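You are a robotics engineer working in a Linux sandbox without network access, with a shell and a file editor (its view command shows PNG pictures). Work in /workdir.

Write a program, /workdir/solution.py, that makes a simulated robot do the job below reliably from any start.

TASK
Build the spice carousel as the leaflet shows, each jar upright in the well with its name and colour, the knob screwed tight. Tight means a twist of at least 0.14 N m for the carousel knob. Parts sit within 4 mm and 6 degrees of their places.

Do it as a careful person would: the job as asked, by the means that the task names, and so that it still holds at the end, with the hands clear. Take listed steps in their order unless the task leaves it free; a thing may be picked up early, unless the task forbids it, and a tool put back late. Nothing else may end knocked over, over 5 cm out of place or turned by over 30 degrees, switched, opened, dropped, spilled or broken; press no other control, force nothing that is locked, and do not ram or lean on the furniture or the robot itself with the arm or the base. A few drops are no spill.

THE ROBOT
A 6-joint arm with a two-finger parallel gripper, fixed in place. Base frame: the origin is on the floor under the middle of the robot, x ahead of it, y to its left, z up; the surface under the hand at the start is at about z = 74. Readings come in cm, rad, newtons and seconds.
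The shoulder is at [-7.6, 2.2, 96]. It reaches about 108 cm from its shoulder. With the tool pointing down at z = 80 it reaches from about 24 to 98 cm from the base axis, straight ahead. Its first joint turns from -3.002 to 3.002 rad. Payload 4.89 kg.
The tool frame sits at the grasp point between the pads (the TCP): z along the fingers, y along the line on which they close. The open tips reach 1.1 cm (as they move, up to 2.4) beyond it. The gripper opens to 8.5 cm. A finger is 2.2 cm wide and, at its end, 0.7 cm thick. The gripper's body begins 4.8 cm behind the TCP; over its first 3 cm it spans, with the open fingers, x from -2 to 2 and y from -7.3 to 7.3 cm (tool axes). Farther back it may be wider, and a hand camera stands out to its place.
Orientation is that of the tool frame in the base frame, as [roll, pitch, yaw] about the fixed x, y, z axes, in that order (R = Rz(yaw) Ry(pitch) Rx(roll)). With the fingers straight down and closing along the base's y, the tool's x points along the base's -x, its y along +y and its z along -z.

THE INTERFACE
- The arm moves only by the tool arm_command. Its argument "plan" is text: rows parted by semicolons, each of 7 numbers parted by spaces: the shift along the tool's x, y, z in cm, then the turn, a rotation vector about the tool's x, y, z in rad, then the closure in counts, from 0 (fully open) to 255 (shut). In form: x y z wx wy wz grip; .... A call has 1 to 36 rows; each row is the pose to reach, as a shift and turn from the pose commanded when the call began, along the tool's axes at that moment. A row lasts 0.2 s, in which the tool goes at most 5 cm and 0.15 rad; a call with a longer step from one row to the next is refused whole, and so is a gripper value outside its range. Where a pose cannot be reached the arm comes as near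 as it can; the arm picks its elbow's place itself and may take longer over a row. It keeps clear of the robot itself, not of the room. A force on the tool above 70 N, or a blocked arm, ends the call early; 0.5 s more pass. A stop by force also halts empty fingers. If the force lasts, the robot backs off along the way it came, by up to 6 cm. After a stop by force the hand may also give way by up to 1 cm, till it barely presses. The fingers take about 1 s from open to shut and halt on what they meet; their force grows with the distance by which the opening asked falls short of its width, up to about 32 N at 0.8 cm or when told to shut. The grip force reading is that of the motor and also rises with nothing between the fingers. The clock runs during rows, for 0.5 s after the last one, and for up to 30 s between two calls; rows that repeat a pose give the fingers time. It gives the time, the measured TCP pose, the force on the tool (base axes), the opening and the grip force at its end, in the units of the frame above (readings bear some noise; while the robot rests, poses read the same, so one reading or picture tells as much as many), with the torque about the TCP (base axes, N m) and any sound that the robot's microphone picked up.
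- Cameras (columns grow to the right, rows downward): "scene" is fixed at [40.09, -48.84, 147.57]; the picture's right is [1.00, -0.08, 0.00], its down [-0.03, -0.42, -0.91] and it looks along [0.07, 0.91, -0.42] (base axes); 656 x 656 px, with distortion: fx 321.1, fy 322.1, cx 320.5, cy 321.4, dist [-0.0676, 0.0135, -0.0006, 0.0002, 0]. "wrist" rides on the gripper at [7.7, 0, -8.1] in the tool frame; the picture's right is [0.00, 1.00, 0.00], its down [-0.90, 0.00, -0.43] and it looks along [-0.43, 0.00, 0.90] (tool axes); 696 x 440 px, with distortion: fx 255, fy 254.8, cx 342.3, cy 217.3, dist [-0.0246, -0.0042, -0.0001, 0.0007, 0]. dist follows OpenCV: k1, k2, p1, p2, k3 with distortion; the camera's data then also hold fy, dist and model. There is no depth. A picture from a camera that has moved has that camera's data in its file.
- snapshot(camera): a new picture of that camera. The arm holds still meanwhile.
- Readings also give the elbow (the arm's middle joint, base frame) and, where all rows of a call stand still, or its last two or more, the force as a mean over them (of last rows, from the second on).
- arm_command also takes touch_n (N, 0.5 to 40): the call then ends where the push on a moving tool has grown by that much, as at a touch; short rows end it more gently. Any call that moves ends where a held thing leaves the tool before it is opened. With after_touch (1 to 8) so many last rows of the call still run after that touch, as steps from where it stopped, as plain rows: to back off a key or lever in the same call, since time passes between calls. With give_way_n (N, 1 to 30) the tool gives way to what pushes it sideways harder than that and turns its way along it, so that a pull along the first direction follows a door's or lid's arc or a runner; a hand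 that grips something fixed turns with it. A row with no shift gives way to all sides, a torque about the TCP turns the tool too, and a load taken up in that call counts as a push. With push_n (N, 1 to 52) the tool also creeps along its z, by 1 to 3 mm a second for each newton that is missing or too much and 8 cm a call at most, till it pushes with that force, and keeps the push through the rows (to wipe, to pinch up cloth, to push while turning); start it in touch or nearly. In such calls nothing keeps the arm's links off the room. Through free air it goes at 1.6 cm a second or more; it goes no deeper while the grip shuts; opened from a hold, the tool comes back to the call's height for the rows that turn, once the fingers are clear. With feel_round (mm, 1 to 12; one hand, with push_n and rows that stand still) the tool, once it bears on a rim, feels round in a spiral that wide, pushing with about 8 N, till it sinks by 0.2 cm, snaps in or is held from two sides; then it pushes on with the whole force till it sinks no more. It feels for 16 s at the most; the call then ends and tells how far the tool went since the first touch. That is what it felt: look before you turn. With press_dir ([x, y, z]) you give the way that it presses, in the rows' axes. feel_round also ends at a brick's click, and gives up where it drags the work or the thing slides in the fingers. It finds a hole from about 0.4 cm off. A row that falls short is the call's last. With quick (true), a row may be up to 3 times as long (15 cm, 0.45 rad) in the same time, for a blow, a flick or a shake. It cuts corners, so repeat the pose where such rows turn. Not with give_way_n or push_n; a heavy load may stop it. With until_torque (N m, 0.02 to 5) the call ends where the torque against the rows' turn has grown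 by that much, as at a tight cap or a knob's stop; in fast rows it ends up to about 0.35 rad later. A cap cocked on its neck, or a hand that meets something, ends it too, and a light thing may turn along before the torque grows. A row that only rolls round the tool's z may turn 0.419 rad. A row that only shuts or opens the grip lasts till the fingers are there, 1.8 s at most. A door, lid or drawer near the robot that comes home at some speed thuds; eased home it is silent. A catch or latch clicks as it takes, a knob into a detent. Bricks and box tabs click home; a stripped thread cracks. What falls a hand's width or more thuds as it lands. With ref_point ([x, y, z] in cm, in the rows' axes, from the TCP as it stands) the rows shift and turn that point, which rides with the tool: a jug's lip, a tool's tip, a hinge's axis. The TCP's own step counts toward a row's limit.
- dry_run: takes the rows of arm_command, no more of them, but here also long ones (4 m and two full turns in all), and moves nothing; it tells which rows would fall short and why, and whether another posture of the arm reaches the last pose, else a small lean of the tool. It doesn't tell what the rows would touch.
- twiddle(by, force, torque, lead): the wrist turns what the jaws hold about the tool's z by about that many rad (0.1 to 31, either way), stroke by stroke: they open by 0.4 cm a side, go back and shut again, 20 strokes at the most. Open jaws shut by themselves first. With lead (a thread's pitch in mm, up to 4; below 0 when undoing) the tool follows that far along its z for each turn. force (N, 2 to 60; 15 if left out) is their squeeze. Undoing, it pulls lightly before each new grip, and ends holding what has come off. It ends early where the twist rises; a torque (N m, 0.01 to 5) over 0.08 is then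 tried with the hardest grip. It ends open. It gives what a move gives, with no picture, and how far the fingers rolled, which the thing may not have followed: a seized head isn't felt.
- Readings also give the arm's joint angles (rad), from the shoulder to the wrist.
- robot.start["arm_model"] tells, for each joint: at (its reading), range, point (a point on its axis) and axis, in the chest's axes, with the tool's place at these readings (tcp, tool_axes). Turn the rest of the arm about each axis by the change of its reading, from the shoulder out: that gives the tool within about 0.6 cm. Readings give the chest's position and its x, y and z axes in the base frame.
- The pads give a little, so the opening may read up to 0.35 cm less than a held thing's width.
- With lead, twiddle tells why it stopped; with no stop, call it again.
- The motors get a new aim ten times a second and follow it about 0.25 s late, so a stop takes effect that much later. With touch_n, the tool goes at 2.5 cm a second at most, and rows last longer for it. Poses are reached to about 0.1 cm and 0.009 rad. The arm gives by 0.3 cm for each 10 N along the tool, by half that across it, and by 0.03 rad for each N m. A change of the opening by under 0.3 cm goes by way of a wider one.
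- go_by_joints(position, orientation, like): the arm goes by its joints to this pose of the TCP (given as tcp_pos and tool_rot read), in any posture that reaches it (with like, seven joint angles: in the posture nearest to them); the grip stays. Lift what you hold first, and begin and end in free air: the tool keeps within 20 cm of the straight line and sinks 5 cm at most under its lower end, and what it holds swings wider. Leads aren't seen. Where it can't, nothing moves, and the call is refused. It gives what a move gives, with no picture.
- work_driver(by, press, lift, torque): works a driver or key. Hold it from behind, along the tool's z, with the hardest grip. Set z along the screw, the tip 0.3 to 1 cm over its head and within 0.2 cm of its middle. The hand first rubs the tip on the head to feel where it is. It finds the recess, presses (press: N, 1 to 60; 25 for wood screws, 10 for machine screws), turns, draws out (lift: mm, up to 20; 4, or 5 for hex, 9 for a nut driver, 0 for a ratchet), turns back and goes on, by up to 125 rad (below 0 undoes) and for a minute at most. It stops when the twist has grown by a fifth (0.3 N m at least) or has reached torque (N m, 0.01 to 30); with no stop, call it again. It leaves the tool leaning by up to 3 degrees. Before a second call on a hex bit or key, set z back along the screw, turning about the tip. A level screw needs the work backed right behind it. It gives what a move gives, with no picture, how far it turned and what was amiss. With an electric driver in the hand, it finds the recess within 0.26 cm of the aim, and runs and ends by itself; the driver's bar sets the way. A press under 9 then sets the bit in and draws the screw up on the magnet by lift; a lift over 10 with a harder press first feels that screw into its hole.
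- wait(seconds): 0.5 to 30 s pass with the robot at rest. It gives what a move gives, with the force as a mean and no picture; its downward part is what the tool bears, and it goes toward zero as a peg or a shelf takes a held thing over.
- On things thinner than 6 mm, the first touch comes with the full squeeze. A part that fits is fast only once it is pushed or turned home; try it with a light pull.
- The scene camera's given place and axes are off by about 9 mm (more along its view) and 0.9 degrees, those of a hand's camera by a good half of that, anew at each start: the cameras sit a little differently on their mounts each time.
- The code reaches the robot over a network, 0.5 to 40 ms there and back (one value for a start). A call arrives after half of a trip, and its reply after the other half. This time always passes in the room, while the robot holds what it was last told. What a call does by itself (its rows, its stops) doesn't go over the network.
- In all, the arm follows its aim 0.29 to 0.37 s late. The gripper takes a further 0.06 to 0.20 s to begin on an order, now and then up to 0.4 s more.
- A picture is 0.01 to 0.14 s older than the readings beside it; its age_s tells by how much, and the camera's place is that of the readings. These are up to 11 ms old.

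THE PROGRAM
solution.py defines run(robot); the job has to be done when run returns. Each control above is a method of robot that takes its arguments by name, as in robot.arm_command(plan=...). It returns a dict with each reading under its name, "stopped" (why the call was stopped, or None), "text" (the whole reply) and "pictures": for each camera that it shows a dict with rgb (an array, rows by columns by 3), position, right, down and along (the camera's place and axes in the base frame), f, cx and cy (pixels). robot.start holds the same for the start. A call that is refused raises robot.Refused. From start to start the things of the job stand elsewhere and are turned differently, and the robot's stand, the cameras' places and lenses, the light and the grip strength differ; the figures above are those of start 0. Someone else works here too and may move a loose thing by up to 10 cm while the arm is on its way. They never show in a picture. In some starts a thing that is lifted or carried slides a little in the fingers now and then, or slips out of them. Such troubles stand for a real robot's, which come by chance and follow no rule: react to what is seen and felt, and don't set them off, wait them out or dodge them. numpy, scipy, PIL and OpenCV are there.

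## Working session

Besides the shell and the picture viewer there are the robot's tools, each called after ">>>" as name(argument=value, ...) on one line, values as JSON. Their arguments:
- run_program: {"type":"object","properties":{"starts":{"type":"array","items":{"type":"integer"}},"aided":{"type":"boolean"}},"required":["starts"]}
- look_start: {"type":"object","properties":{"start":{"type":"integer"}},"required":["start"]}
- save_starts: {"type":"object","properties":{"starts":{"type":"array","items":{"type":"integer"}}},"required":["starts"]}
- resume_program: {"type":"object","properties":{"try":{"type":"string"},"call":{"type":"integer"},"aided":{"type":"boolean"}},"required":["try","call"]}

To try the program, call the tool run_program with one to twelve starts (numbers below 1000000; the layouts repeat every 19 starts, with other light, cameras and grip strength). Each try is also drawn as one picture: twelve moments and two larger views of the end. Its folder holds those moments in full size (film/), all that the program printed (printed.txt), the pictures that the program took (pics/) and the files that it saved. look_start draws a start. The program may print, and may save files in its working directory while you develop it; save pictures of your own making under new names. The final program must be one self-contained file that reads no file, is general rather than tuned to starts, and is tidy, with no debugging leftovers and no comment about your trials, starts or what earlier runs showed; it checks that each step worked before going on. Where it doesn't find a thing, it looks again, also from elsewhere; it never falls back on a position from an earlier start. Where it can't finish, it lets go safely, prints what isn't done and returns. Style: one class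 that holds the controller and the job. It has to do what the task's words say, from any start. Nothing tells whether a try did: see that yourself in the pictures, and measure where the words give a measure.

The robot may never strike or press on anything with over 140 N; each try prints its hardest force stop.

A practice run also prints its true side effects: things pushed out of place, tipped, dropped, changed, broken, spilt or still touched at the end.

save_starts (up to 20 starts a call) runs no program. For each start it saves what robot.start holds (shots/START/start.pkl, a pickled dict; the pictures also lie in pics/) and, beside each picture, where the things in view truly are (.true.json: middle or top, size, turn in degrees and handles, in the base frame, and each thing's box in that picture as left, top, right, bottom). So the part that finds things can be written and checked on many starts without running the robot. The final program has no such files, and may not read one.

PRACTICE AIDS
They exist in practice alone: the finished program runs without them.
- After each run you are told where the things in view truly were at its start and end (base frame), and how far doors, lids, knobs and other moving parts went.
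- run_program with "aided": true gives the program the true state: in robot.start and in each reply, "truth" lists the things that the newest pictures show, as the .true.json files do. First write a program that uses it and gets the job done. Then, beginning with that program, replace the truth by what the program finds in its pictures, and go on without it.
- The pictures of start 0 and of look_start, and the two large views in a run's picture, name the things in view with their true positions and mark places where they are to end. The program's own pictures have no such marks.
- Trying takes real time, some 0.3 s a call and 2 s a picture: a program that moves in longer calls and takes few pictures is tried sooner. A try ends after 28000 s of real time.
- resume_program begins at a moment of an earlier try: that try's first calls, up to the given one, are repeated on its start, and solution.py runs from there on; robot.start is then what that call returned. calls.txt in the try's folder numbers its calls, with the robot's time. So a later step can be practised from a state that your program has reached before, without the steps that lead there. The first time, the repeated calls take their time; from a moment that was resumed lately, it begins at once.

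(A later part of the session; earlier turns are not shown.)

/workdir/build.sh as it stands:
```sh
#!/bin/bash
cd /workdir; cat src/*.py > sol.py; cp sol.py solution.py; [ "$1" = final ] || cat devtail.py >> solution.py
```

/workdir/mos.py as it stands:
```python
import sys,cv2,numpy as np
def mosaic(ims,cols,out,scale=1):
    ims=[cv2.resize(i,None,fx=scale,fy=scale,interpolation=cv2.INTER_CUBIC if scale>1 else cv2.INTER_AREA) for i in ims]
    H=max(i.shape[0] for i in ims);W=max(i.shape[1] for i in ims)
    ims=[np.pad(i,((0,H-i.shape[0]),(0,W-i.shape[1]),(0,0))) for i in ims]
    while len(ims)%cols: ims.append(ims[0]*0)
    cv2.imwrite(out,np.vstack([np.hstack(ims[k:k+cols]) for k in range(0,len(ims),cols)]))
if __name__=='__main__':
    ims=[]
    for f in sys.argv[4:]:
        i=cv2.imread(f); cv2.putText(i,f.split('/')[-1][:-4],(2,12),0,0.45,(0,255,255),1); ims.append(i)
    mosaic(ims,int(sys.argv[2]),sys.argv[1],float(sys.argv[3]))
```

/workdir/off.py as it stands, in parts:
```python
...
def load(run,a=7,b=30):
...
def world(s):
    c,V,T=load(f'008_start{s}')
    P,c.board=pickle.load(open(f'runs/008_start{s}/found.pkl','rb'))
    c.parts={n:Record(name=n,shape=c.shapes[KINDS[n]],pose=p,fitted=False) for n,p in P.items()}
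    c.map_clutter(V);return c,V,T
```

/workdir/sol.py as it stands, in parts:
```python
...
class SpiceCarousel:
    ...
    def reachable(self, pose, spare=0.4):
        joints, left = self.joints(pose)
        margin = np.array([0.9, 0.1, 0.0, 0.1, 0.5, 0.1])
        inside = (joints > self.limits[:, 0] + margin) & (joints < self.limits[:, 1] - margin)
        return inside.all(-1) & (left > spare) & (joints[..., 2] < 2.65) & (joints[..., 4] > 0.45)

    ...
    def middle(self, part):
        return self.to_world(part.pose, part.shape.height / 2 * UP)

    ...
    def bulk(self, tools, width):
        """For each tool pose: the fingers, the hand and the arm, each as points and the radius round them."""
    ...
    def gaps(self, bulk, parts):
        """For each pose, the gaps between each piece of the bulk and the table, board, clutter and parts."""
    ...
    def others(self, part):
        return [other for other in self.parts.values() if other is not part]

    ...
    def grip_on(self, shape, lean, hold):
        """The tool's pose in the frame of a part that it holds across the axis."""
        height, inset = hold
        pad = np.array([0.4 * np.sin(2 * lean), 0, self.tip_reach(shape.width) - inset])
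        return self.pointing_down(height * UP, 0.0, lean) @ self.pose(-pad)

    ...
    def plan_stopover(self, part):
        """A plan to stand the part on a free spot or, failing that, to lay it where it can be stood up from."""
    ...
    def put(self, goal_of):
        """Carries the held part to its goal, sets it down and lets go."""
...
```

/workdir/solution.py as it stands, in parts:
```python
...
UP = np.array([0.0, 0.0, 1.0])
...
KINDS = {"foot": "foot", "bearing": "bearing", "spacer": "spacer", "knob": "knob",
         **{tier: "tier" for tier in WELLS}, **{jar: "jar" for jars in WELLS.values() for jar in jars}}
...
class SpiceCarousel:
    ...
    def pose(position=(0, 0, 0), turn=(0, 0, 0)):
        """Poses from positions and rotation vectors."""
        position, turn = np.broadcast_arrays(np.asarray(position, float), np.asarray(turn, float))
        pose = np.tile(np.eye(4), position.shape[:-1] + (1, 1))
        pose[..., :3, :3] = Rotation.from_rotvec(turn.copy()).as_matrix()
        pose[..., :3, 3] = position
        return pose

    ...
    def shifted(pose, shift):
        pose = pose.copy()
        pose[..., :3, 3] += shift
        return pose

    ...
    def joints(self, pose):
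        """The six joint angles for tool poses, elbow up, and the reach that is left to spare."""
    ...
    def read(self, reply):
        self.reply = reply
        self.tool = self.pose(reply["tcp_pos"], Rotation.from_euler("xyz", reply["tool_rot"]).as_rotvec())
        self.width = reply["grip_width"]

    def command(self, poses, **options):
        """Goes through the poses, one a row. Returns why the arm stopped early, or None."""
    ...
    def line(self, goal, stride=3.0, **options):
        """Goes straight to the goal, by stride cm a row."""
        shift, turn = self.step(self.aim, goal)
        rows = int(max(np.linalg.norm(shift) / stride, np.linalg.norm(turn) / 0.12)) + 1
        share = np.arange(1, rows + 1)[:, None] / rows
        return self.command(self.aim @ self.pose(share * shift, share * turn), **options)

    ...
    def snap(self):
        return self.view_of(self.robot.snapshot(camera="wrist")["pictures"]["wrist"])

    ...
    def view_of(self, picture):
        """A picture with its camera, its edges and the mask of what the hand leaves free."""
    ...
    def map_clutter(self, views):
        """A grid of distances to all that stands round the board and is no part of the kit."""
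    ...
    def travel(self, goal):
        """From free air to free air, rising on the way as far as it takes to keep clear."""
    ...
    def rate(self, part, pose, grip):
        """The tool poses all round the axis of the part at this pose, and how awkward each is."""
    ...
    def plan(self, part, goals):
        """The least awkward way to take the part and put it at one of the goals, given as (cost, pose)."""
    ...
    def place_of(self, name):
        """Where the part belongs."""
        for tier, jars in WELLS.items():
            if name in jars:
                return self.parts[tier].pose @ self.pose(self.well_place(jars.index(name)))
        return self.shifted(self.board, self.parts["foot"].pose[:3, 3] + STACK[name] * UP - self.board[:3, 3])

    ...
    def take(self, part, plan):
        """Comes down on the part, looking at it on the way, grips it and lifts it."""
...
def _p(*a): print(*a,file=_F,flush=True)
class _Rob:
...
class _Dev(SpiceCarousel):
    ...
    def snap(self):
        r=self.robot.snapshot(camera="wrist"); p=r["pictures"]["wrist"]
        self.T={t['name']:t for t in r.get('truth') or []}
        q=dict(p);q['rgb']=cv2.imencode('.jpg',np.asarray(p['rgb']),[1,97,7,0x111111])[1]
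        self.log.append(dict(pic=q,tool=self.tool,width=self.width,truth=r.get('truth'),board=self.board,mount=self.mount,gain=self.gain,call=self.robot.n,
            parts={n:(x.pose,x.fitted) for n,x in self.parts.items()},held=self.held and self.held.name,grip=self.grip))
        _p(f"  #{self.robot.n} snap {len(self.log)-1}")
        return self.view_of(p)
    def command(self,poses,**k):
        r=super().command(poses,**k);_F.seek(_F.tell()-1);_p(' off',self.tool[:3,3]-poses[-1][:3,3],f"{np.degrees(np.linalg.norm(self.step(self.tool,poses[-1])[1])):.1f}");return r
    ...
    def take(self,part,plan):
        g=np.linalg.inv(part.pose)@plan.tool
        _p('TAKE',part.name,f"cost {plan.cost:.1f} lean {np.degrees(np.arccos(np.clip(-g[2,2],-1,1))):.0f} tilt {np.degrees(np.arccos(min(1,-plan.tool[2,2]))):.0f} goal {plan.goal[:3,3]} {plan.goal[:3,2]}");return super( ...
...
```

```bash
cd /workdir; grep -E "TAKE|feel|TEXT|END" runs/014_start0/trace.txt | cut -c1-230; sed -n '/TAKE garlic/,/TAKE pep/p;/TAKE knob/,$p' runs/014_start0/trace.txt | cut -c1-200
```

```text
TAKE bearing cost 3.1 lean 40 tilt 40 goal [41.05 57.01 77.09] [0. 0. 1.]
TAKE walnut tier cost 2.3 lean 40 tilt 40 goal [41.05 57.01 78.49] [0. 0. 1.]
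TAKE garlic cost 0.3 lean 8 tilt 8 goal [40.95 51.43 78.94] [-0.01  0.    1.  ]
TAKE pepper cost 0.3 lean 8 tilt 8 goal [45.88 54.15 78.88] [-0.   -0.03  1.  ]
TAKE thyme cost 0.4 lean 0 tilt 0 goal [45.96 59.93 78.97] [ 0.01 -0.03  1.  ]
TAKE sage cost 0.3 lean 8 tilt 8 goal [40.98 62.78 79.13] [ 0.03 -0.02  1.  ]
TAKE mint cost 0.4 lean 8 tilt 8 goal [36.07 59.96 78.99] [ 0.01 -0.    1.  ]
TAKE rosemary cost 1.1 lean 8 tilt 8 goal [36.04 54.25 78.95] [-0. -0.  1.]
TAKE spacer cost 1.0 lean 8 tilt 8 goal [41.05 57.01 82.69] [0. 0. 1.]
TAKE bamboo tier cost 0.2 lean 0 tilt 0 goal [41.05 57.01 89.69] [0. 0. 1.]
TAKE sumac cost 0.1 lean 0 tilt 0 goal [40.93 51.3  90.1 ] [0. 0. 1.]
TAKE juniper cost 0.6 lean 16 tilt 16 goal [45.95 54.08 90.2 ] [-0.01 -0.    1.  ]
TAKE paprika cost 0.2 lean 0 tilt 0 goal [45.99 59.76 90.21] [0. 0. 1.]
TAKE cumin cost 0.6 lean 16 tilt 16 goal [41.13 62.69 90.19] [0.01 0.   1.  ]
TAKE turmeric cost 0.3 lean 8 tilt 8 goal [36.21 59.94 90.24] [0.01 0.   1.  ]
TAKE cloves cost 0.3 lean 0 tilt 0 goal [36.11 54.22 90.14] [-0. -0.  1.]
TAKE knob cost 0.9 lean 16 tilt 16 goal [41.05 57.01 93.89] [0. 0. 1.]
     TEXT ['fingers rolled: 4.538', 'strokes: 2']
     TEXT ['fingers rolled: 0.0', 'strokes: 0']
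     TEXT ['fingers rolled: 0.0', 'strokes: 0']
END real 981 cpu 57
TAKE garlic cost 0.3 lean 8 tilt 8 goal [40.95 51.43 78.94] [-0.01  0.    1.  ]
  #114 arm_ 8  t 190.3 [64.17, 62.5, 89.74] F [1.0, -0.4, 0.6] w 5.91  off [ 0.1   0.19 -0.01] 0.2
  #115 arm_ 1 {'touch_n': 6} t 191.2 [64.07, 62.42, 89.79] F [0.4, 0.3, 0.0] w 5.91  off [-0.    0.11  0.04] 0.2
  #116 snap 47
    follow True garlic a0.84 m0.50 at [64.18 62.3  78.96] tilt 0.0 err [0.08 0.   0.06] T0
    follow True garlic a0.84 m0.50 at [64.18 62.3  78.96] tilt 0.0 err [0.08 0.   0.06] T0
  #117 arm_ 6 {'touch_n': 6} t 194.2 [64.11, 62.19, 84.25] F [0.3, 0.0, 0.1] w 5.91  off [-0.01 -0.12 -0.08] 0.1
  #118 snap 48
    follow True garlic a0.84 m0.51 at [64.14 62.26 78.96] tilt 0.0 err [ 0.04 -0.04  0.06] T0
    follow True garlic a0.84 m1.01 at [64.16 62.28 78.97] tilt 0.0 err [ 0.06 -0.02  0.07] T0
  #119 arm_ 8 {'touch_n': 4} t 196.6 [64.12, 62.3, 81.29] F [-0.3, -0.3, -0.4] w 5.91  off [ 0.02  0.01 -0.04] 0.1
  #120 arm_ 5  t 198.9 [64.12, 62.3, 81.33] F [-0.1, 0.0, 0.6] w 3.98  off [0.01 0.   0.01] 0.2
  #121 arm_ 4  t 200.4 [64.1, 62.29, 82.85] F [-0.4, -0.5, -1.3] w 3.98  off [-0.01 -0.01  0.03] 0.1
  #122 arm_ 5  t 202.1 [64.09, 62.22, 89.76] F [-0.4, -0.1, -0.7] w 3.98  off [-0.02 -0.07  0.01] 0.1
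  #123 snap 49
    gauge garlic a0.83 m0.37 at [64.21 62.23 87.38] tilt 0.0 err [0.11 0.03 0.08] T0 d [-0. -0. -0.] [0. 0. 0.]
  #124 arm_ 12  t 205.3 [40.93, 51.44, 93.46] F [-0.1, -0.5, -0.8] w 3.98  off [ 0.04 -0.05  0.05] 0.2
  #125 arm_ 7 {'touch_n': 6} t 208.7 [40.85, 51.5, 86.75] F [0.0, 0.8, -1.9] w 3.98  off [-0.04  0.01  0.04] 0.2
  #126 snap 50
    gauge garlic a0.80 m0.37 at [40.97 51.46 84.36] tilt 0.5 err [ 0.07 -0.04  0.06] T0 d [ 0.  0. -0.] [0. 0. 0.]
    follow True walnut tier a0.91 m0.38 at [40.96 57.07 80.65] tilt 0.2 yaw -0.5 err [-0.04  0.07  0.05] T0
  #127 arm_ 1  t 209.6 [40.85, 51.5, 86.74] F [-0.6, -0.5, -0.4] w 3.98  off [-0.01  0.08  0.02] 0.3
  #128 arm_ 7 {'touch_n': 7} t 211.8 [40.83, 51.45, 85.18] F [-0.5, -0.1, -1.1] w 3.98  off [-0.03  0.01 -0.04] 0.2
  #129 arm_ 10 {'touch_n': 3} t 214.2 [40.82, 51.44, 84.86] F [0.4, 0.3, 0.5] w 3.98 stopped in row 10: TOUCH off [-0.03 -0.    0.24] 0.1
  #130 snap 51
  #131 arm_ 5  t 216.2 [40.82, 51.44, 84.86] F [1.0, -0.4, 0.4] w 4.77  off [0. 0. 0.] 0.5
  #132 arm_ 4  t 217.7 [40.95, 51.54, 87.82] F [-0.8, -0.4, 0.1] w 4.77  off [ 0.13  0.1  -0.04] 0.3
  #133 arm_ 3  t 219.0 [40.81, 51.34, 93.35] F [0.8, -0.1, -0.2] w 4.77  off [-0.05 -0.13  0.  ] 0.1
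  #134 snap 52
    follow True walnut tier a0.88 m0.71 at [41.   57.04 80.65] tilt 1.7 yaw -1.1 err [-0.    0.04  0.05] T2
    follow True garlic a0.93 m0.43 at [40.9  51.29 82.51] tilt 1.4 err [ 0.1  -0.01  0.11] T2
TAKE pepper cost 0.3 lean 8 tilt 8 goal [45.88 54.15 78.88] [-0.   -0.03  1.  ]
TAKE knob cost 0.9 lean 16 tilt 16 goal [41.05 57.01 93.89] [0. 0. 1.]
  #408 arm_ 15  t 684.9 [52.68, 60.03, 90.65] F [0.0, -0.9, 0.2] w 5.35  off [-0.01 -0.1  -0.07] 0.2
  #409 arm_ 1 {'touch_n': 6} t 685.8 [52.73, 60.08, 90.74] F [0.4, 0.7, 0.1] w 5.35  off [ 0.04 -0.05  0.02] 0.2
  #410 snap 131
    follow True knob a0.86 m0.55 at [52.57 60.12 78.53] tilt 0.0
    follow True knob a0.86 m0.55 at [52.57 60.12 78.53] tilt 0.0
  #411 arm_ 6 {'touch_n': 6} t 688.8 [52.68, 60.06, 85.13] F [0.2, -0.4, 0.7] w 5.35  off [-0.02 -0.08 -0.04] 0.2
  #412 snap 132
    follow True knob a0.75 m0.59 at [52.58 60.08 78.54] tilt 0.0
    follow True knob a0.82 m1.14 at [52.58 60.11 78.54] tilt 0.0
  #413 arm_ 8 {'touch_n': 4} t 691.2 [52.64, 60.21, 82.05] F [0.6, 0.5, -0.6] w 5.35  off [-0.07  0.07 -0.13] 0.2
  #414 arm_ 5  t 693.5 [52.61, 60.22, 82.07] F [-0.1, 0.4, 0.1] w 3.36  off [-0.08  0.06 -0.07] 0.3
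  #415 arm_ 4  t 695.0 [52.62, 60.17, 83.61] F [-0.1, -0.1, 0.5] w 3.36  off [-0.05 -0.01 -0.01] 0.2
  #416 arm_ 5  t 696.7 [52.65, 60.16, 90.72] F [-0.5, 0.9, -0.9] w 3.36  off [-0.   -0.02  0.04] 0.1
  #417 snap 133
    gauge knob a0.72 m0.41 at [52.86 60.18 87.47] tilt 0.3 d [ 0.09  0.09 -0.35] [-0.22 -0.12  0.06]
  #418 arm_ 15  t 700.6 [41.24, 57.16, 102.92] F [0.1, 0.5, -1.7] w 3.36  off [ 0.25  0.04 -0.08] 0.2
  #419 arm_ 1 {'touch_n': 6} t 701.6 [41.07, 57.16, 102.31] F [-0.2, -0.3, -0.4] w 3.36  off [0.08 0.04 0.01] 0.2
  #420 snap 134
    gauge knob a0.74 m0.41 at [41.22 57.08 99.1 ] tilt 0.3 d [ 0.  0. -0.] [-0.  0.  0.]
  #421 arm_ 1  t 702.6 [40.94, 57.14, 102.27] F [-0.2, -0.4, -0.1] w 3.36  off [-0.05  0.02 -0.03] 0.2
  #422 arm_ 19 {'touch_n': 3} t 704.2 [40.94, 57.08, 102.1] F [0.0, 0.7, 0.0] w 3.36 stopped in row 6: TOUCH off [-0.05 -0.04  1.7 ] 0.2
  #423 snap 135
  #424 twid 1 {'by': 20, 'lead': 1.25, 'torque': 0.2} t 727.8 [41.03, 57.04, 101.86] F [-0.5, 0.3, -1.2] w 0.0 the grip shut on nothing
     TEXT ['fingers rolled: 4.538', 'strokes: 2']
  #425 twid 1 {'by': 20, 'lead': 1.25, 'torque': 0.2} t 730.0 [41.03, 57.04, 101.86] F [0.7, 0.1, 0.8] w 0.0 the jaws are shut, and hold nothing
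     TEXT ['fingers rolled: 0.0', 'strokes: 0']
  #426 twid 1 {'by': 20, 'lead': 1.25, 'torque': 0.2} t 732.1 [41.03, 57.04, 101.85] F [0.1, -0.3, 0.0] w 0.0 the jaws are shut, and hold nothing
     TEXT ['fingers rolled: 0.0', 'strokes: 0']
END real 981 cpu 57
```

```bash
cd /workdir
cat > resume.sh <<'E'
#!/bin/bash
cd /workdir; ./build.sh; cat $3 >> solution.py; cat >> solution.py <<F

def _go(self):
    L=[e for e in _pk.load(open('/workdir/runs/$1/log.pkl','rb'))]
    e=([e for e in L if e['call']>$2] or L[-1:])[0]
    self.mount,self.board,self.gain=e['mount'],e['board'],e['gain']
    mk=lambda e:{n:Record(name=n,shape=self.shapes[KINDS[n]],pose=p,fitted=f,likeness=1) for n,(p,f) in e['parts'].items()}
    t,w=self.tool,self.width;self.width=8.5
    self.parts=mk(L[31]);self.map_clutter([self.view_of(dict(x['pic'],rgb=cv2.imdecode(x['pic']['rgb'],1))) for x in L[7:30]])
    self.tool,self.width=t,w;self.parts=mk(e)
    go(self)
_Dev.run=_go
_i=_Rob.__init__
def _i2(s,r):
    _i(s,r);w=r.wait(seconds=.5);s.start={**_pk.load(open('/workdir/shots/0/start.pkl','rb')),**r.start,**w,'pictures':r.snapshot(camera='wrist')['pictures']}
_Rob.__init__=_i2
F
E
chmod +x resume.sh; cat > x.py <<'E'
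def go(c):
    global LEANS
    LEANS=np.zeros(1)
    p=c.parts['knob'];plan=c.plan(p,[(0,c.place_of('knob'))]);c.take(p,plan)
    tools,costs=c.rate(p,c.place_of('knob'),c.grip)
    j=c.joints(tools)[0][:,5];_p(c.limits,j,costs)
    tool=tools[np.argmin(np.where(np.isfinite(costs),j,9))]
    c.travel(c.shifted(tool,2.6*UP));c.line(c.shifted(tool,1.9*UP),.3);c.snap()
    c.line(tool,.06,touch_n=3);c.snap()
    c.command([c.aim]*3,push_n=8,feel_round=3);c.aim=c.tool.copy();c.snap();_p(c.reply['text'])
    for k in range(5):
        c.command([c.aim@c.pose(turn=a*UP) for a in np.arange(1,6)*.2],push_n=6,until_torque=.1);c.aim=c.tool.copy();_p(c.reply['moment'],c.reply['joint angles'])
    c.snap()
    c.line(c.shifted(c.aim,.3*UP),.05,touch_n=3)
    for k in range(4):
        c.read(c.robot.twiddle(by=20,lead=2,torque=.2));_p(c.reply['moment']);c.snap();_p(c.T.get('carousel knob'))
        if c.reply['stopped']:break
E
./resume.sh 014_start0 407 x.py
```

```text
(no output)
```

>>> resume_program(try="014_start0", call=407, aided=true)

```text
start 0: the program ran to its end; ended at 681 s after 2 calls; force stops 0; side effects: none; picture: runs/015_start0/film.png
truly, at the start (base frame, cm): carousel foot middle [41.0, 57.0, 85.3], turned 0.0 degrees; brass bearing middle [29.4, 38.1, 76.0], turned 119.0 degrees; spacer tube middle [68.6, 52.4, 78.8], turned 137.0 degrees; thyme jar middle [51.2, 72.1, 78.9], turned -23.0 degrees; sage jar middle [72.6, 36.7, 78.9], turned -86.0 degrees; mint jar middle [73.9, 51.8, 78.9], turned -173.0 degrees; rosemary jar middle [29.6, 49.9, 78.9], turned -93.0 degrees; garlic jar middle [64.1, 62.3, 78.9], turned 29.0 degrees; pepper jar middle [63.2, 36.6, 78.9], turned 5.0 degrees; walnut tier middle [17.5,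 44.8, 77.4], turned 0.0 degrees; paprika jar middle [30.5, 68.2, 78.9], turned 16.0 degrees; cumin jar middle [72.3, 70.9, 78.9], turned -70.0 degrees; turmeric jar middle [47.7, 44.1, 78.9], turned -60.0 degrees; cloves jar middle [56.1, 37.9, 78.9], turned -143.0 degrees; sumac jar middle [71.2, 62.3, 78.9], turned -165.0 degrees; juniper jar middle [65.6, 72.5, 78.9], turned 158.0 degrees
truly, at the end (base frame, cm): carousel foot middle [41.0, 57.0, 85.3], turned 0.0 degrees; rosemary jar middle [36.1, 54.2, 82.5], turned -12.0 degrees; garlic jar middle [40.9, 51.4, 82.5], turned -11.0 degrees; pepper jar middle [45.9, 54.3, 82.5], turned 44.0 degrees; walnut tier middle [41.0, 57.0, 80.6], turned 0.0 degrees; paprika jar middle [46.0, 59.7, 93.7], turned 106.0 degrees; cumin jar middle [41.2, 62.6, 93.7], turned 29.0 degrees; turmeric jar middle [36.1, 60.0, 93.7], turned 19.0 degrees; cloves jar middle [36.0, 54.3, 93.7], turned 165.0 degrees; sumac jar middle [41.0, 51.4, 93.7], turned -156.0 degrees; juniper jar middle [45.8, 54.1, 93.7], turned 177.0 degrees; bamboo tier middle [41.0, 57.0, 91.8], turned -1.0 degrees; carousel knob middle [52.5, 60.1, 78.6], turned -84.0 degrees; large beech board middle [41.0, 54.5, 74.7], turned 0.0 degrees; short oak bar middle [18.0, 77.0, 75.1], turned 0.0 degrees
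    ~~^^^^^^
  File "solution.py", line 1235, in go
    p=c.parts['knob'];plan=c.plan(p,[(0,c.place_of('knob'))]);c.take(p,plan)
                                                              ~~~~~~^^^^^^^^
  File "solution.py", line 1220, in take
    g=np.linalg.inv(part.pose)@plan.tool
                               ^^^^^^^^^
AttributeError: 'types.SimpleNamespace' object has no attribute 'tool'
```

```bash
cd /workdir; cut -c1-330 runs/015_start0/trace.txt
```

```text
Traceback (most recent call last):
  File "solution.py", line 1229, in run
    try: c.run()
         ~~~~~^^
  File "solution.py", line 1258, in _go
    go(self)
    ~~^^^^^^
  File "solution.py", line 1235, in go
    p=c.parts['knob'];plan=c.plan(p,[(0,c.place_of('knob'))]);c.take(p,plan)
                                                              ~~~~~~^^^^^^^^
  File "solution.py", line 1220, in take
    g=np.linalg.inv(part.pose)@plan.tool
                               ^^^^^^^^^
AttributeError: 'types.SimpleNamespace' object has no attribute 'tool'

END real 4 cpu 5
```

```bash
cd /workdir && python - <<'E'
s=open('x.py').read()
s=s.replace("    LEANS=np.zeros(1)\n","    p=c.parts['knob'];plan=c.plan_stopover(p);p.name='knob ';c.take(p,plan);c.put(lambda:plan.goal);p.name='knob';p.pose=plan.goal\n    LEANS=np.zeros(1)\n")
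open('x.py','w').write(s)
E
./resume.sh 014_start0 407 x.py
```

```text
(no output)
```

>>> resume_program(try="014_start0", call=407, aided=true)

```text
start 0: the program ran to its end; ended at 932 s after 51 calls; force stops 0; side effects: none; picture: runs/016_start0/film.png
truly, at the start (base frame, cm): carousel foot middle [41.0, 57.0, 85.3], turned 0.0 degrees; brass bearing middle [29.4, 38.1, 76.0], turned 119.0 degrees; spacer tube middle [68.6, 52.4, 78.8], turned 137.0 degrees; thyme jar middle [51.2, 72.1, 78.9], turned -23.0 degrees; sage jar middle [72.6, 36.7, 78.9], turned -86.0 degrees; mint jar middle [73.9, 51.8, 78.9], turned -173.0 degrees; rosemary jar middle [29.6, 49.9, 78.9], turned -93.0 degrees; garlic jar middle [64.1, 62.3, 78.9], turned 29.0 degrees; pepper jar middle [63.2, 36.6, 78.9], turned 5.0 degrees; walnut tier middle [17.5, 44.8, 77.4], turned 0.0 degrees; paprika jar middle [30.5, 68.2, 78.9], turned 16.0 degrees; cumin jar middle [72.3, 70.9, 78.9], turned -70.0 degrees; turmeric jar middle [47.7, 44.1, 78.9], turned -60.0 degrees; cloves jar middle [56.1, 37.9, 78.9], turned -143.0 degrees; sumac jar middle [71.2, 62.3, 78.9], turned -165.0 degrees; juniper jar middle [65.6, 72.5, 78.9], turned 158.0 degrees
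truly, at the end (base frame, cm): carousel foot middle [41.0, 56.9, 85.3], turned 0.0 degrees; rosemary jar middle [36.1, 54.1, 82.5], turned -12.0 degrees; garlic jar middle [40.9, 51.4, 82.5], turned -11.0 degrees; pepper jar middle [45.9, 54.2, 82.5], turned 44.0 degrees; walnut tier middle [41.0, 57.0, 80.6], turned 0.0 degrees; paprika jar middle [46.0, 59.7, 93.7], turned 105.0 degrees; cumin jar middle [41.2, 62.5, 93.7], turned 28.0 degrees; turmeric jar middle [36.1, 60.0, 93.7], turned 19.0 degrees; cloves jar middle [36.0, 54.3, 93.7], turned 165.0 degrees; sumac jar middle [40.9, 51.3, 93.7], turned -156.0 degrees; juniper jar middle [45.8, 54.0, 93.7], turned 177.0 degrees; bamboo tier middle [41.0, 56.9, 91.8], turned -1.0 degrees; carousel knob middle [41.0, 56.9, 97.3], turned -58.0 degrees; large beech board middle [41.0, 54.5, 74.7], turned 0.0 degrees; short oak bar middle [18.0, 77.0, 75.1], turned 0.0 degrees; long oak bar middle [18.0, 82.0, 75.1], turned 0.0 degrees
```

```bash
cd /workdir; grep -v snap runs/016_start0/trace.txt | tail -n +30| cut -c1-230 
```

```text
    follow True knob a0.90 m1.07 at [68.59 42.18 78.61] tilt 0.0 err [ 0.09 -0.02  0.01] T0
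  #26 arm_ 8 {'touch_n': 4} t 726.8 [68.62, 42.24, 82.2] F [0.1, 0.7, 0.1] w 5.32  off [ 0.03  0.06 -0.04] 0.3
  #27 arm_ 5  t 729.1 [68.61, 42.2, 82.2] F [-0.6, 0.0, -0.2] w 3.37  off [ 0.01  0.   -0.03] 0.2
  #28 arm_ 4  t 730.6 [68.59, 42.11, 83.8] F [-0.8, 1.1, 0.2] w 3.37  off [-0.01 -0.09  0.08] 0.1
  #29 arm_ 5  t 732.3 [68.64, 42.2, 90.68] F [1.0, -0.1, 0.1] w 3.37  off [ 0.04  0.03 -0.05] 0.1
[[-2.97  2.97]
 [-1.66  1.95]
 [ 0.03  2.86]
 [-1.15  4.76]
 [-2.97  2.97]
 [-3.05  3.05]] [-1.62 -1.8  -1.97 -2.15 -2.32 -2.5  -2.67 -2.84 -3.02  3.09  2.92  2.74  2.57  2.39  2.22  2.04  1.87  1.69  1.52  1.34  1.17  0.99  0.82  0.64  0.47  0.3   0.12 -0.05 -0.23 -0.4  -0.58 -0.75 -0.93
 -1.1  -1.28 -1.45] [0.26 0.27 0.24 0.19 0.18 0.22 0.27 0.29  inf  inf 0.32 0.35 0.39 0.39 0.36 0.3  0.28 0.31 0.35 0.36 0.33 0.28 0.25 0.28 0.33 0.34 0.31 0.25 0.22 0.25 0.29 0.3  0.27 0.21 0.19 0.21]
  #30 arm_ 22  t 737.6 [41.03, 57.17, 103.3] F [-0.4, 0.4, -0.5] w 3.37  off [-0.02  0.15 -0.07] 0.1
  #31 arm_ 3  t 738.9 [41.06, 57.16, 102.61] F [0.8, -0.1, -1.1] w 3.37  off [ 0.01  0.14 -0.06] 0.1
  #33 arm_ 32 {'touch_n': 3} t 742.8 [41.07, 57.02, 101.68] F [1.1, -1.4, -0.9] w 3.37 stopped in row 16: TOUCH off [ 0.02 -0.    0.91] 0.0
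  #35 arm_ 3 {'push_n': 8, 'feel_round': 3} t 760.1 [41.05, 56.98, 101.67] F [2.9, 1.3, 6.7] w 3.37 
     TEXT ['the tool went since the first touch: [-0.02, -0.03, 0.0]'] off [-0.02 -0.04 -0.01] 1.9
time_s: 760.1
tcp_pos: [41.05, 56.98, 101.67]
tool_rot: [3.138, -0.009, 0.489]
contact_force: [2.9, 1.3, 6.7]
mean force: [1.17, 0.33, 7.43]
moment: [0.14, 0.12, -0.01]
grip_width: 3.37
gripper_force: 31.9
joint angles: [0.82, 0.419, 0.0, 1.384, 1.81, 1.576, -2.81]
elbow: [17.46, 13.13, 134.68]
joints allow a turn about the tool's z of: [5.76, -0.175]
the tool went since the first touch: [-0.02, -0.03, 0.0]
chest position: [0.01, 0.0, 96.0]
chest axes: [[1.0, 0.0, 0.0], [0.0, 1.0, 0.0001], [0.0, -0.0001, 1.0]]
  #37 arm_ 5 {'push_n': 6, 'until_torque': 0.1} t 761.9 [41.05, 56.93, 101.66] F [5.4, 2.7, 5.8] w 3.37  off [ 0.   -0.05 -0.01] 1.1
[-0.09, 0.13, 0.03] [0.82, 0.421, 0.0, 1.381, 1.801, 1.58, -1.827]
  #38 arm_ 5 {'push_n': 6, 'until_torque': 0.1} t 763.6 [41.01, 56.92, 101.64] F [3.4, 0.0, 6.8] w 3.37  off [-0.04 -0.01 -0.02] 0.4
[-0.02, 0.34, 0.04] [0.82, 0.422, 0.0, 1.375, 1.794, 1.576, -0.824]
  #39 arm_ 5 {'push_n': 6, 'until_torque': 0.1} t 765.3 [40.96, 56.94, 101.62] F [2.6, 1.9, 5.5] w 3.37  off [-0.05  0.02 -0.02] 0.3
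[0.24, 0.22, 0.04] [0.819, 0.419, 0.0, 1.382, 1.801, 1.573, 0.175]
  #40 arm_ 5 {'push_n': 6, 'until_torque': 0.1} t 767.0 [40.94, 56.99, 101.6] F [2.2, 1.7, 5.1] w 3.37  off [-0.02  0.05 -0.02] 0.3
[0.2, 0.07, 0.03] [0.822, 0.421, 0.0, 1.382, 1.805, 1.578, 1.176]
  #41 arm_ 5 {'push_n': 6, 'until_torque': 0.1} t 768.7 [41.0, 57.02, 101.58] F [3.5, 3.7, 4.8] w 3.37  off [ 0.06  0.03 -0.02] 0.3
[0.01, 0.37, -0.01] [0.82, 0.422, 0.0, 1.377, 1.798, 1.576, 2.178]
  #43 arm_ 7 {'touch_n': 3} t 770.8 [41.0, 57.0, 101.58] F [2.0, 4.4, -0.1] w 3.37 stopped in row 7: TOUCH off [ 0.   -0.02 -0.3 ] 0.1
  #44 twid 1 {'by': 20, 'lead': 2, 'torque': 0.2} t 839.2 [41.01, 56.92, 101.41] F [0.9, -0.3, 0.0] w 4.91 
     TEXT ['fingers rolled: 16.232', 'strokes: 6']
[0.01, 0.0, 0.03]
{'name': 'carousel knob', 'centre': [41.0, 56.9, 97.7], 'size': [3.4, 3.4, 6.6], 'yaw': 158.0, 'tilt': 0, 'foot_top_z': [94.4, 101.0]}
  #46 twid 1 {'by': 20, 'lead': 2, 'torque': 0.2} t 908.3 [40.98, 56.94, 101.33] F [-0.5, 0.0, 0.3] w 5.05 
     TEXT ['fingers rolled: 15.708', 'strokes: 6']
[0.01, 0.0, 0.0]
{'name': 'carousel knob', 'centre': [41.0, 56.9, 97.3], 'size': [3.4, 3.4, 6.6], 'yaw': -24.0, 'tilt': 0, 'foot_top_z': [94.0, 100.6]}
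  #48 twid 1 {'by': 20, 'lead': 2, 'torque': 0.2} t 932.1 [40.99, 56.93, 101.36] F [0.2, 0.0, -0.2] w 5.05 the twist at the wrist rose to the torque asked for
     TEXT ['fingers rolled: 0.489', 'strokes: 2']
[0.03, -0.01, 0.01]
{'name': 'carousel knob', 'centre': [41.0, 56.9, 97.3], 'size': [3.4, 3.4, 6.6], 'yaw': -58.0, 'tilt': 0, 'foot_top_z': [94.0, 100.6]}
END real 484 cpu 7
```

```bash
cd /workdir
cat > t12.py <<'E'
from off import *
for s in map(int,sys.argv[1:]):
    c,V,T=world(s)
    for n,p in c.parts.items():
        if abs(p.pose[2,2])>.97: continue
        R=[]
        for (k,hold),lean in itertools.product(enumerate(p.shape.holds),LEANS):
            tools=p.pose@c.pose(turn=np.radians(np.arange(0,360,5))[:,None]*UP)@c.grip_on(p.shape,lean,hold)
            tools=tools[(tools[:,2,2]<-.4)&c.reachable(tools)]
            if not len(tools):continue
            B=c.bulk(tools,p.shape.width+.8)
            G={}
            for nm,b in zip('FHNA',B):
                g=c.gaps([b],[]);G[nm+'gnd']=g[:,0];G[nm+'clu']=g[:,1]
                g=c.gaps([b],c.others(p))
                if g.shape[1]>2:G[nm+'prt']=g[:,2:].min(1)
            for i,t in enumerate(tools):
                o=sorted((round(float(v[i]),2),k) for k,v in G.items())[:3]
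                R.append((min(o[0][0],.3)+.1*t[2,2]*-1,hold,round(np.degrees(lean)),'tilt',round(np.degrees(np.arccos(min(1,-t[2,2])))),'side',round(np.degrees(np.arcsin(t[2,1]))),bool(c.reachable(c.shifted(t,9*UP))),o))
        R.sort(reverse=True);print(s,n,round(np.linalg.norm((c.middle(p)-c.base)[:2])),R[0][1:] if R else None)
E
export OMP_NUM_THREADS=1; python t12.py 1 4 5 6 7 > /tmp/a & python t12.py 10 11 13 16 17; wait; cat /tmp/a
```

```text
10 juniper 96 ((6.2, 1.0), 90, 'tilt', 9, 'side', -9, False, [(0.64, 'Fgnd'), (2.92, 'Hprt'), (4.1, 'Hgnd')])
11 thyme 83 ((6.2, 1.0), -90, 'tilt', 1, 'side', 0, True, [(0.55, 'Hclu'), (0.57, 'Fclu'), (1.0, 'Fgnd')])
11 juniper 95 ((6.2, 1.0), 90, 'tilt', 7, 'side', -7, True, [(0.69, 'Fgnd'), (3.06, 'Fprt'), (3.94, 'Hprt')])
11 cumin 101 ((2.4, 1.3), 60, 'tilt', 31, 'side', -11, True, [(-0.56, 'Fgnd'), (-0.43, 'Hprt'), (0.15, 'Hclu')])
13 cumin 98 ((3.6, 1.3), -90, 'tilt', 21, 'side', -2, True, [(0.57, 'Fclu'), (1.37, 'Hprt'), (1.59, 'Fgnd')])
16 cumin 96 ((6.2, 1.0), 105, 'tilt', 16, 'side', 9, True, [(0.28, 'Fgnd'), (1.08, 'Aclu'), (1.62, 'Hprt')])
17 mint 101 ((6.2, 1.0), 90, 'tilt', 22, 'side', -22, True, [(0.05, 'Fgnd'), (2.43, 'Hclu'), (2.86, 'Hgnd')])
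1 garlic 105 ((1.2, 1.3), -120, 'tilt', 31, 'side', -11, True, [(-0.4, 'Fclu'), (-0.12, 'Fgnd'), (0.64, 'Hprt')])
4 cloves 104 ((1.2, 1.3), 75, 'tilt', 39, 'side', -37, True, [(-0.89, 'Hprt'), (-0.73, 'Fgnd'), (0.24, 'Nprt')])
5 cumin 104 ((2.4, 1.3), -120, 'tilt', 29, 'side', -11, True, [(-0.32, 'Hprt'), (-0.2, 'Fgnd'), (0.4, 'Fclu')])
5 garlic 96 ((2.4, 1.3), 90, 'tilt', 13, 'side', 13, False, [(0.4, 'Fclu'), (0.98, 'Hprt'), (1.3, 'Fgnd')])
6 turmeric 84 ((6.2, 1.0), 90, 'tilt', 3, 'side', -2, True, [(0.78, 'Fgnd'), (2.91, 'Hprt'), (3.07, 'Fclu')])
6 pepper 68 ((6.2, 1.0), 90, 'tilt', 1, 'side', 1, True, [(0.4, 'Fclu'), (1.79, 'Hclu'), (2.09, 'Fgnd')])
6 bearing 80 ((1.1, 0.45), 32, 'tilt', 7, 'side', -7, True, [(0.36, 'Fgnd'), (0.7, 'Hprt'), (1.36, 'Aprt')])
7 sage 85 ((6.2, 1.0), 32, 'tilt', 8, 'side', -8, True, [(0.32, 'Hclu'), (0.36, 'Nclu'), (1.33, 'Fclu')])
7 bearing 41 ((0.9, 0.5), 135, 'tilt', 9, 'side', 0, True, [(0.19, 'Fgnd'), (1.33, 'Hprt'), (2.86, 'Hgnd')])
```

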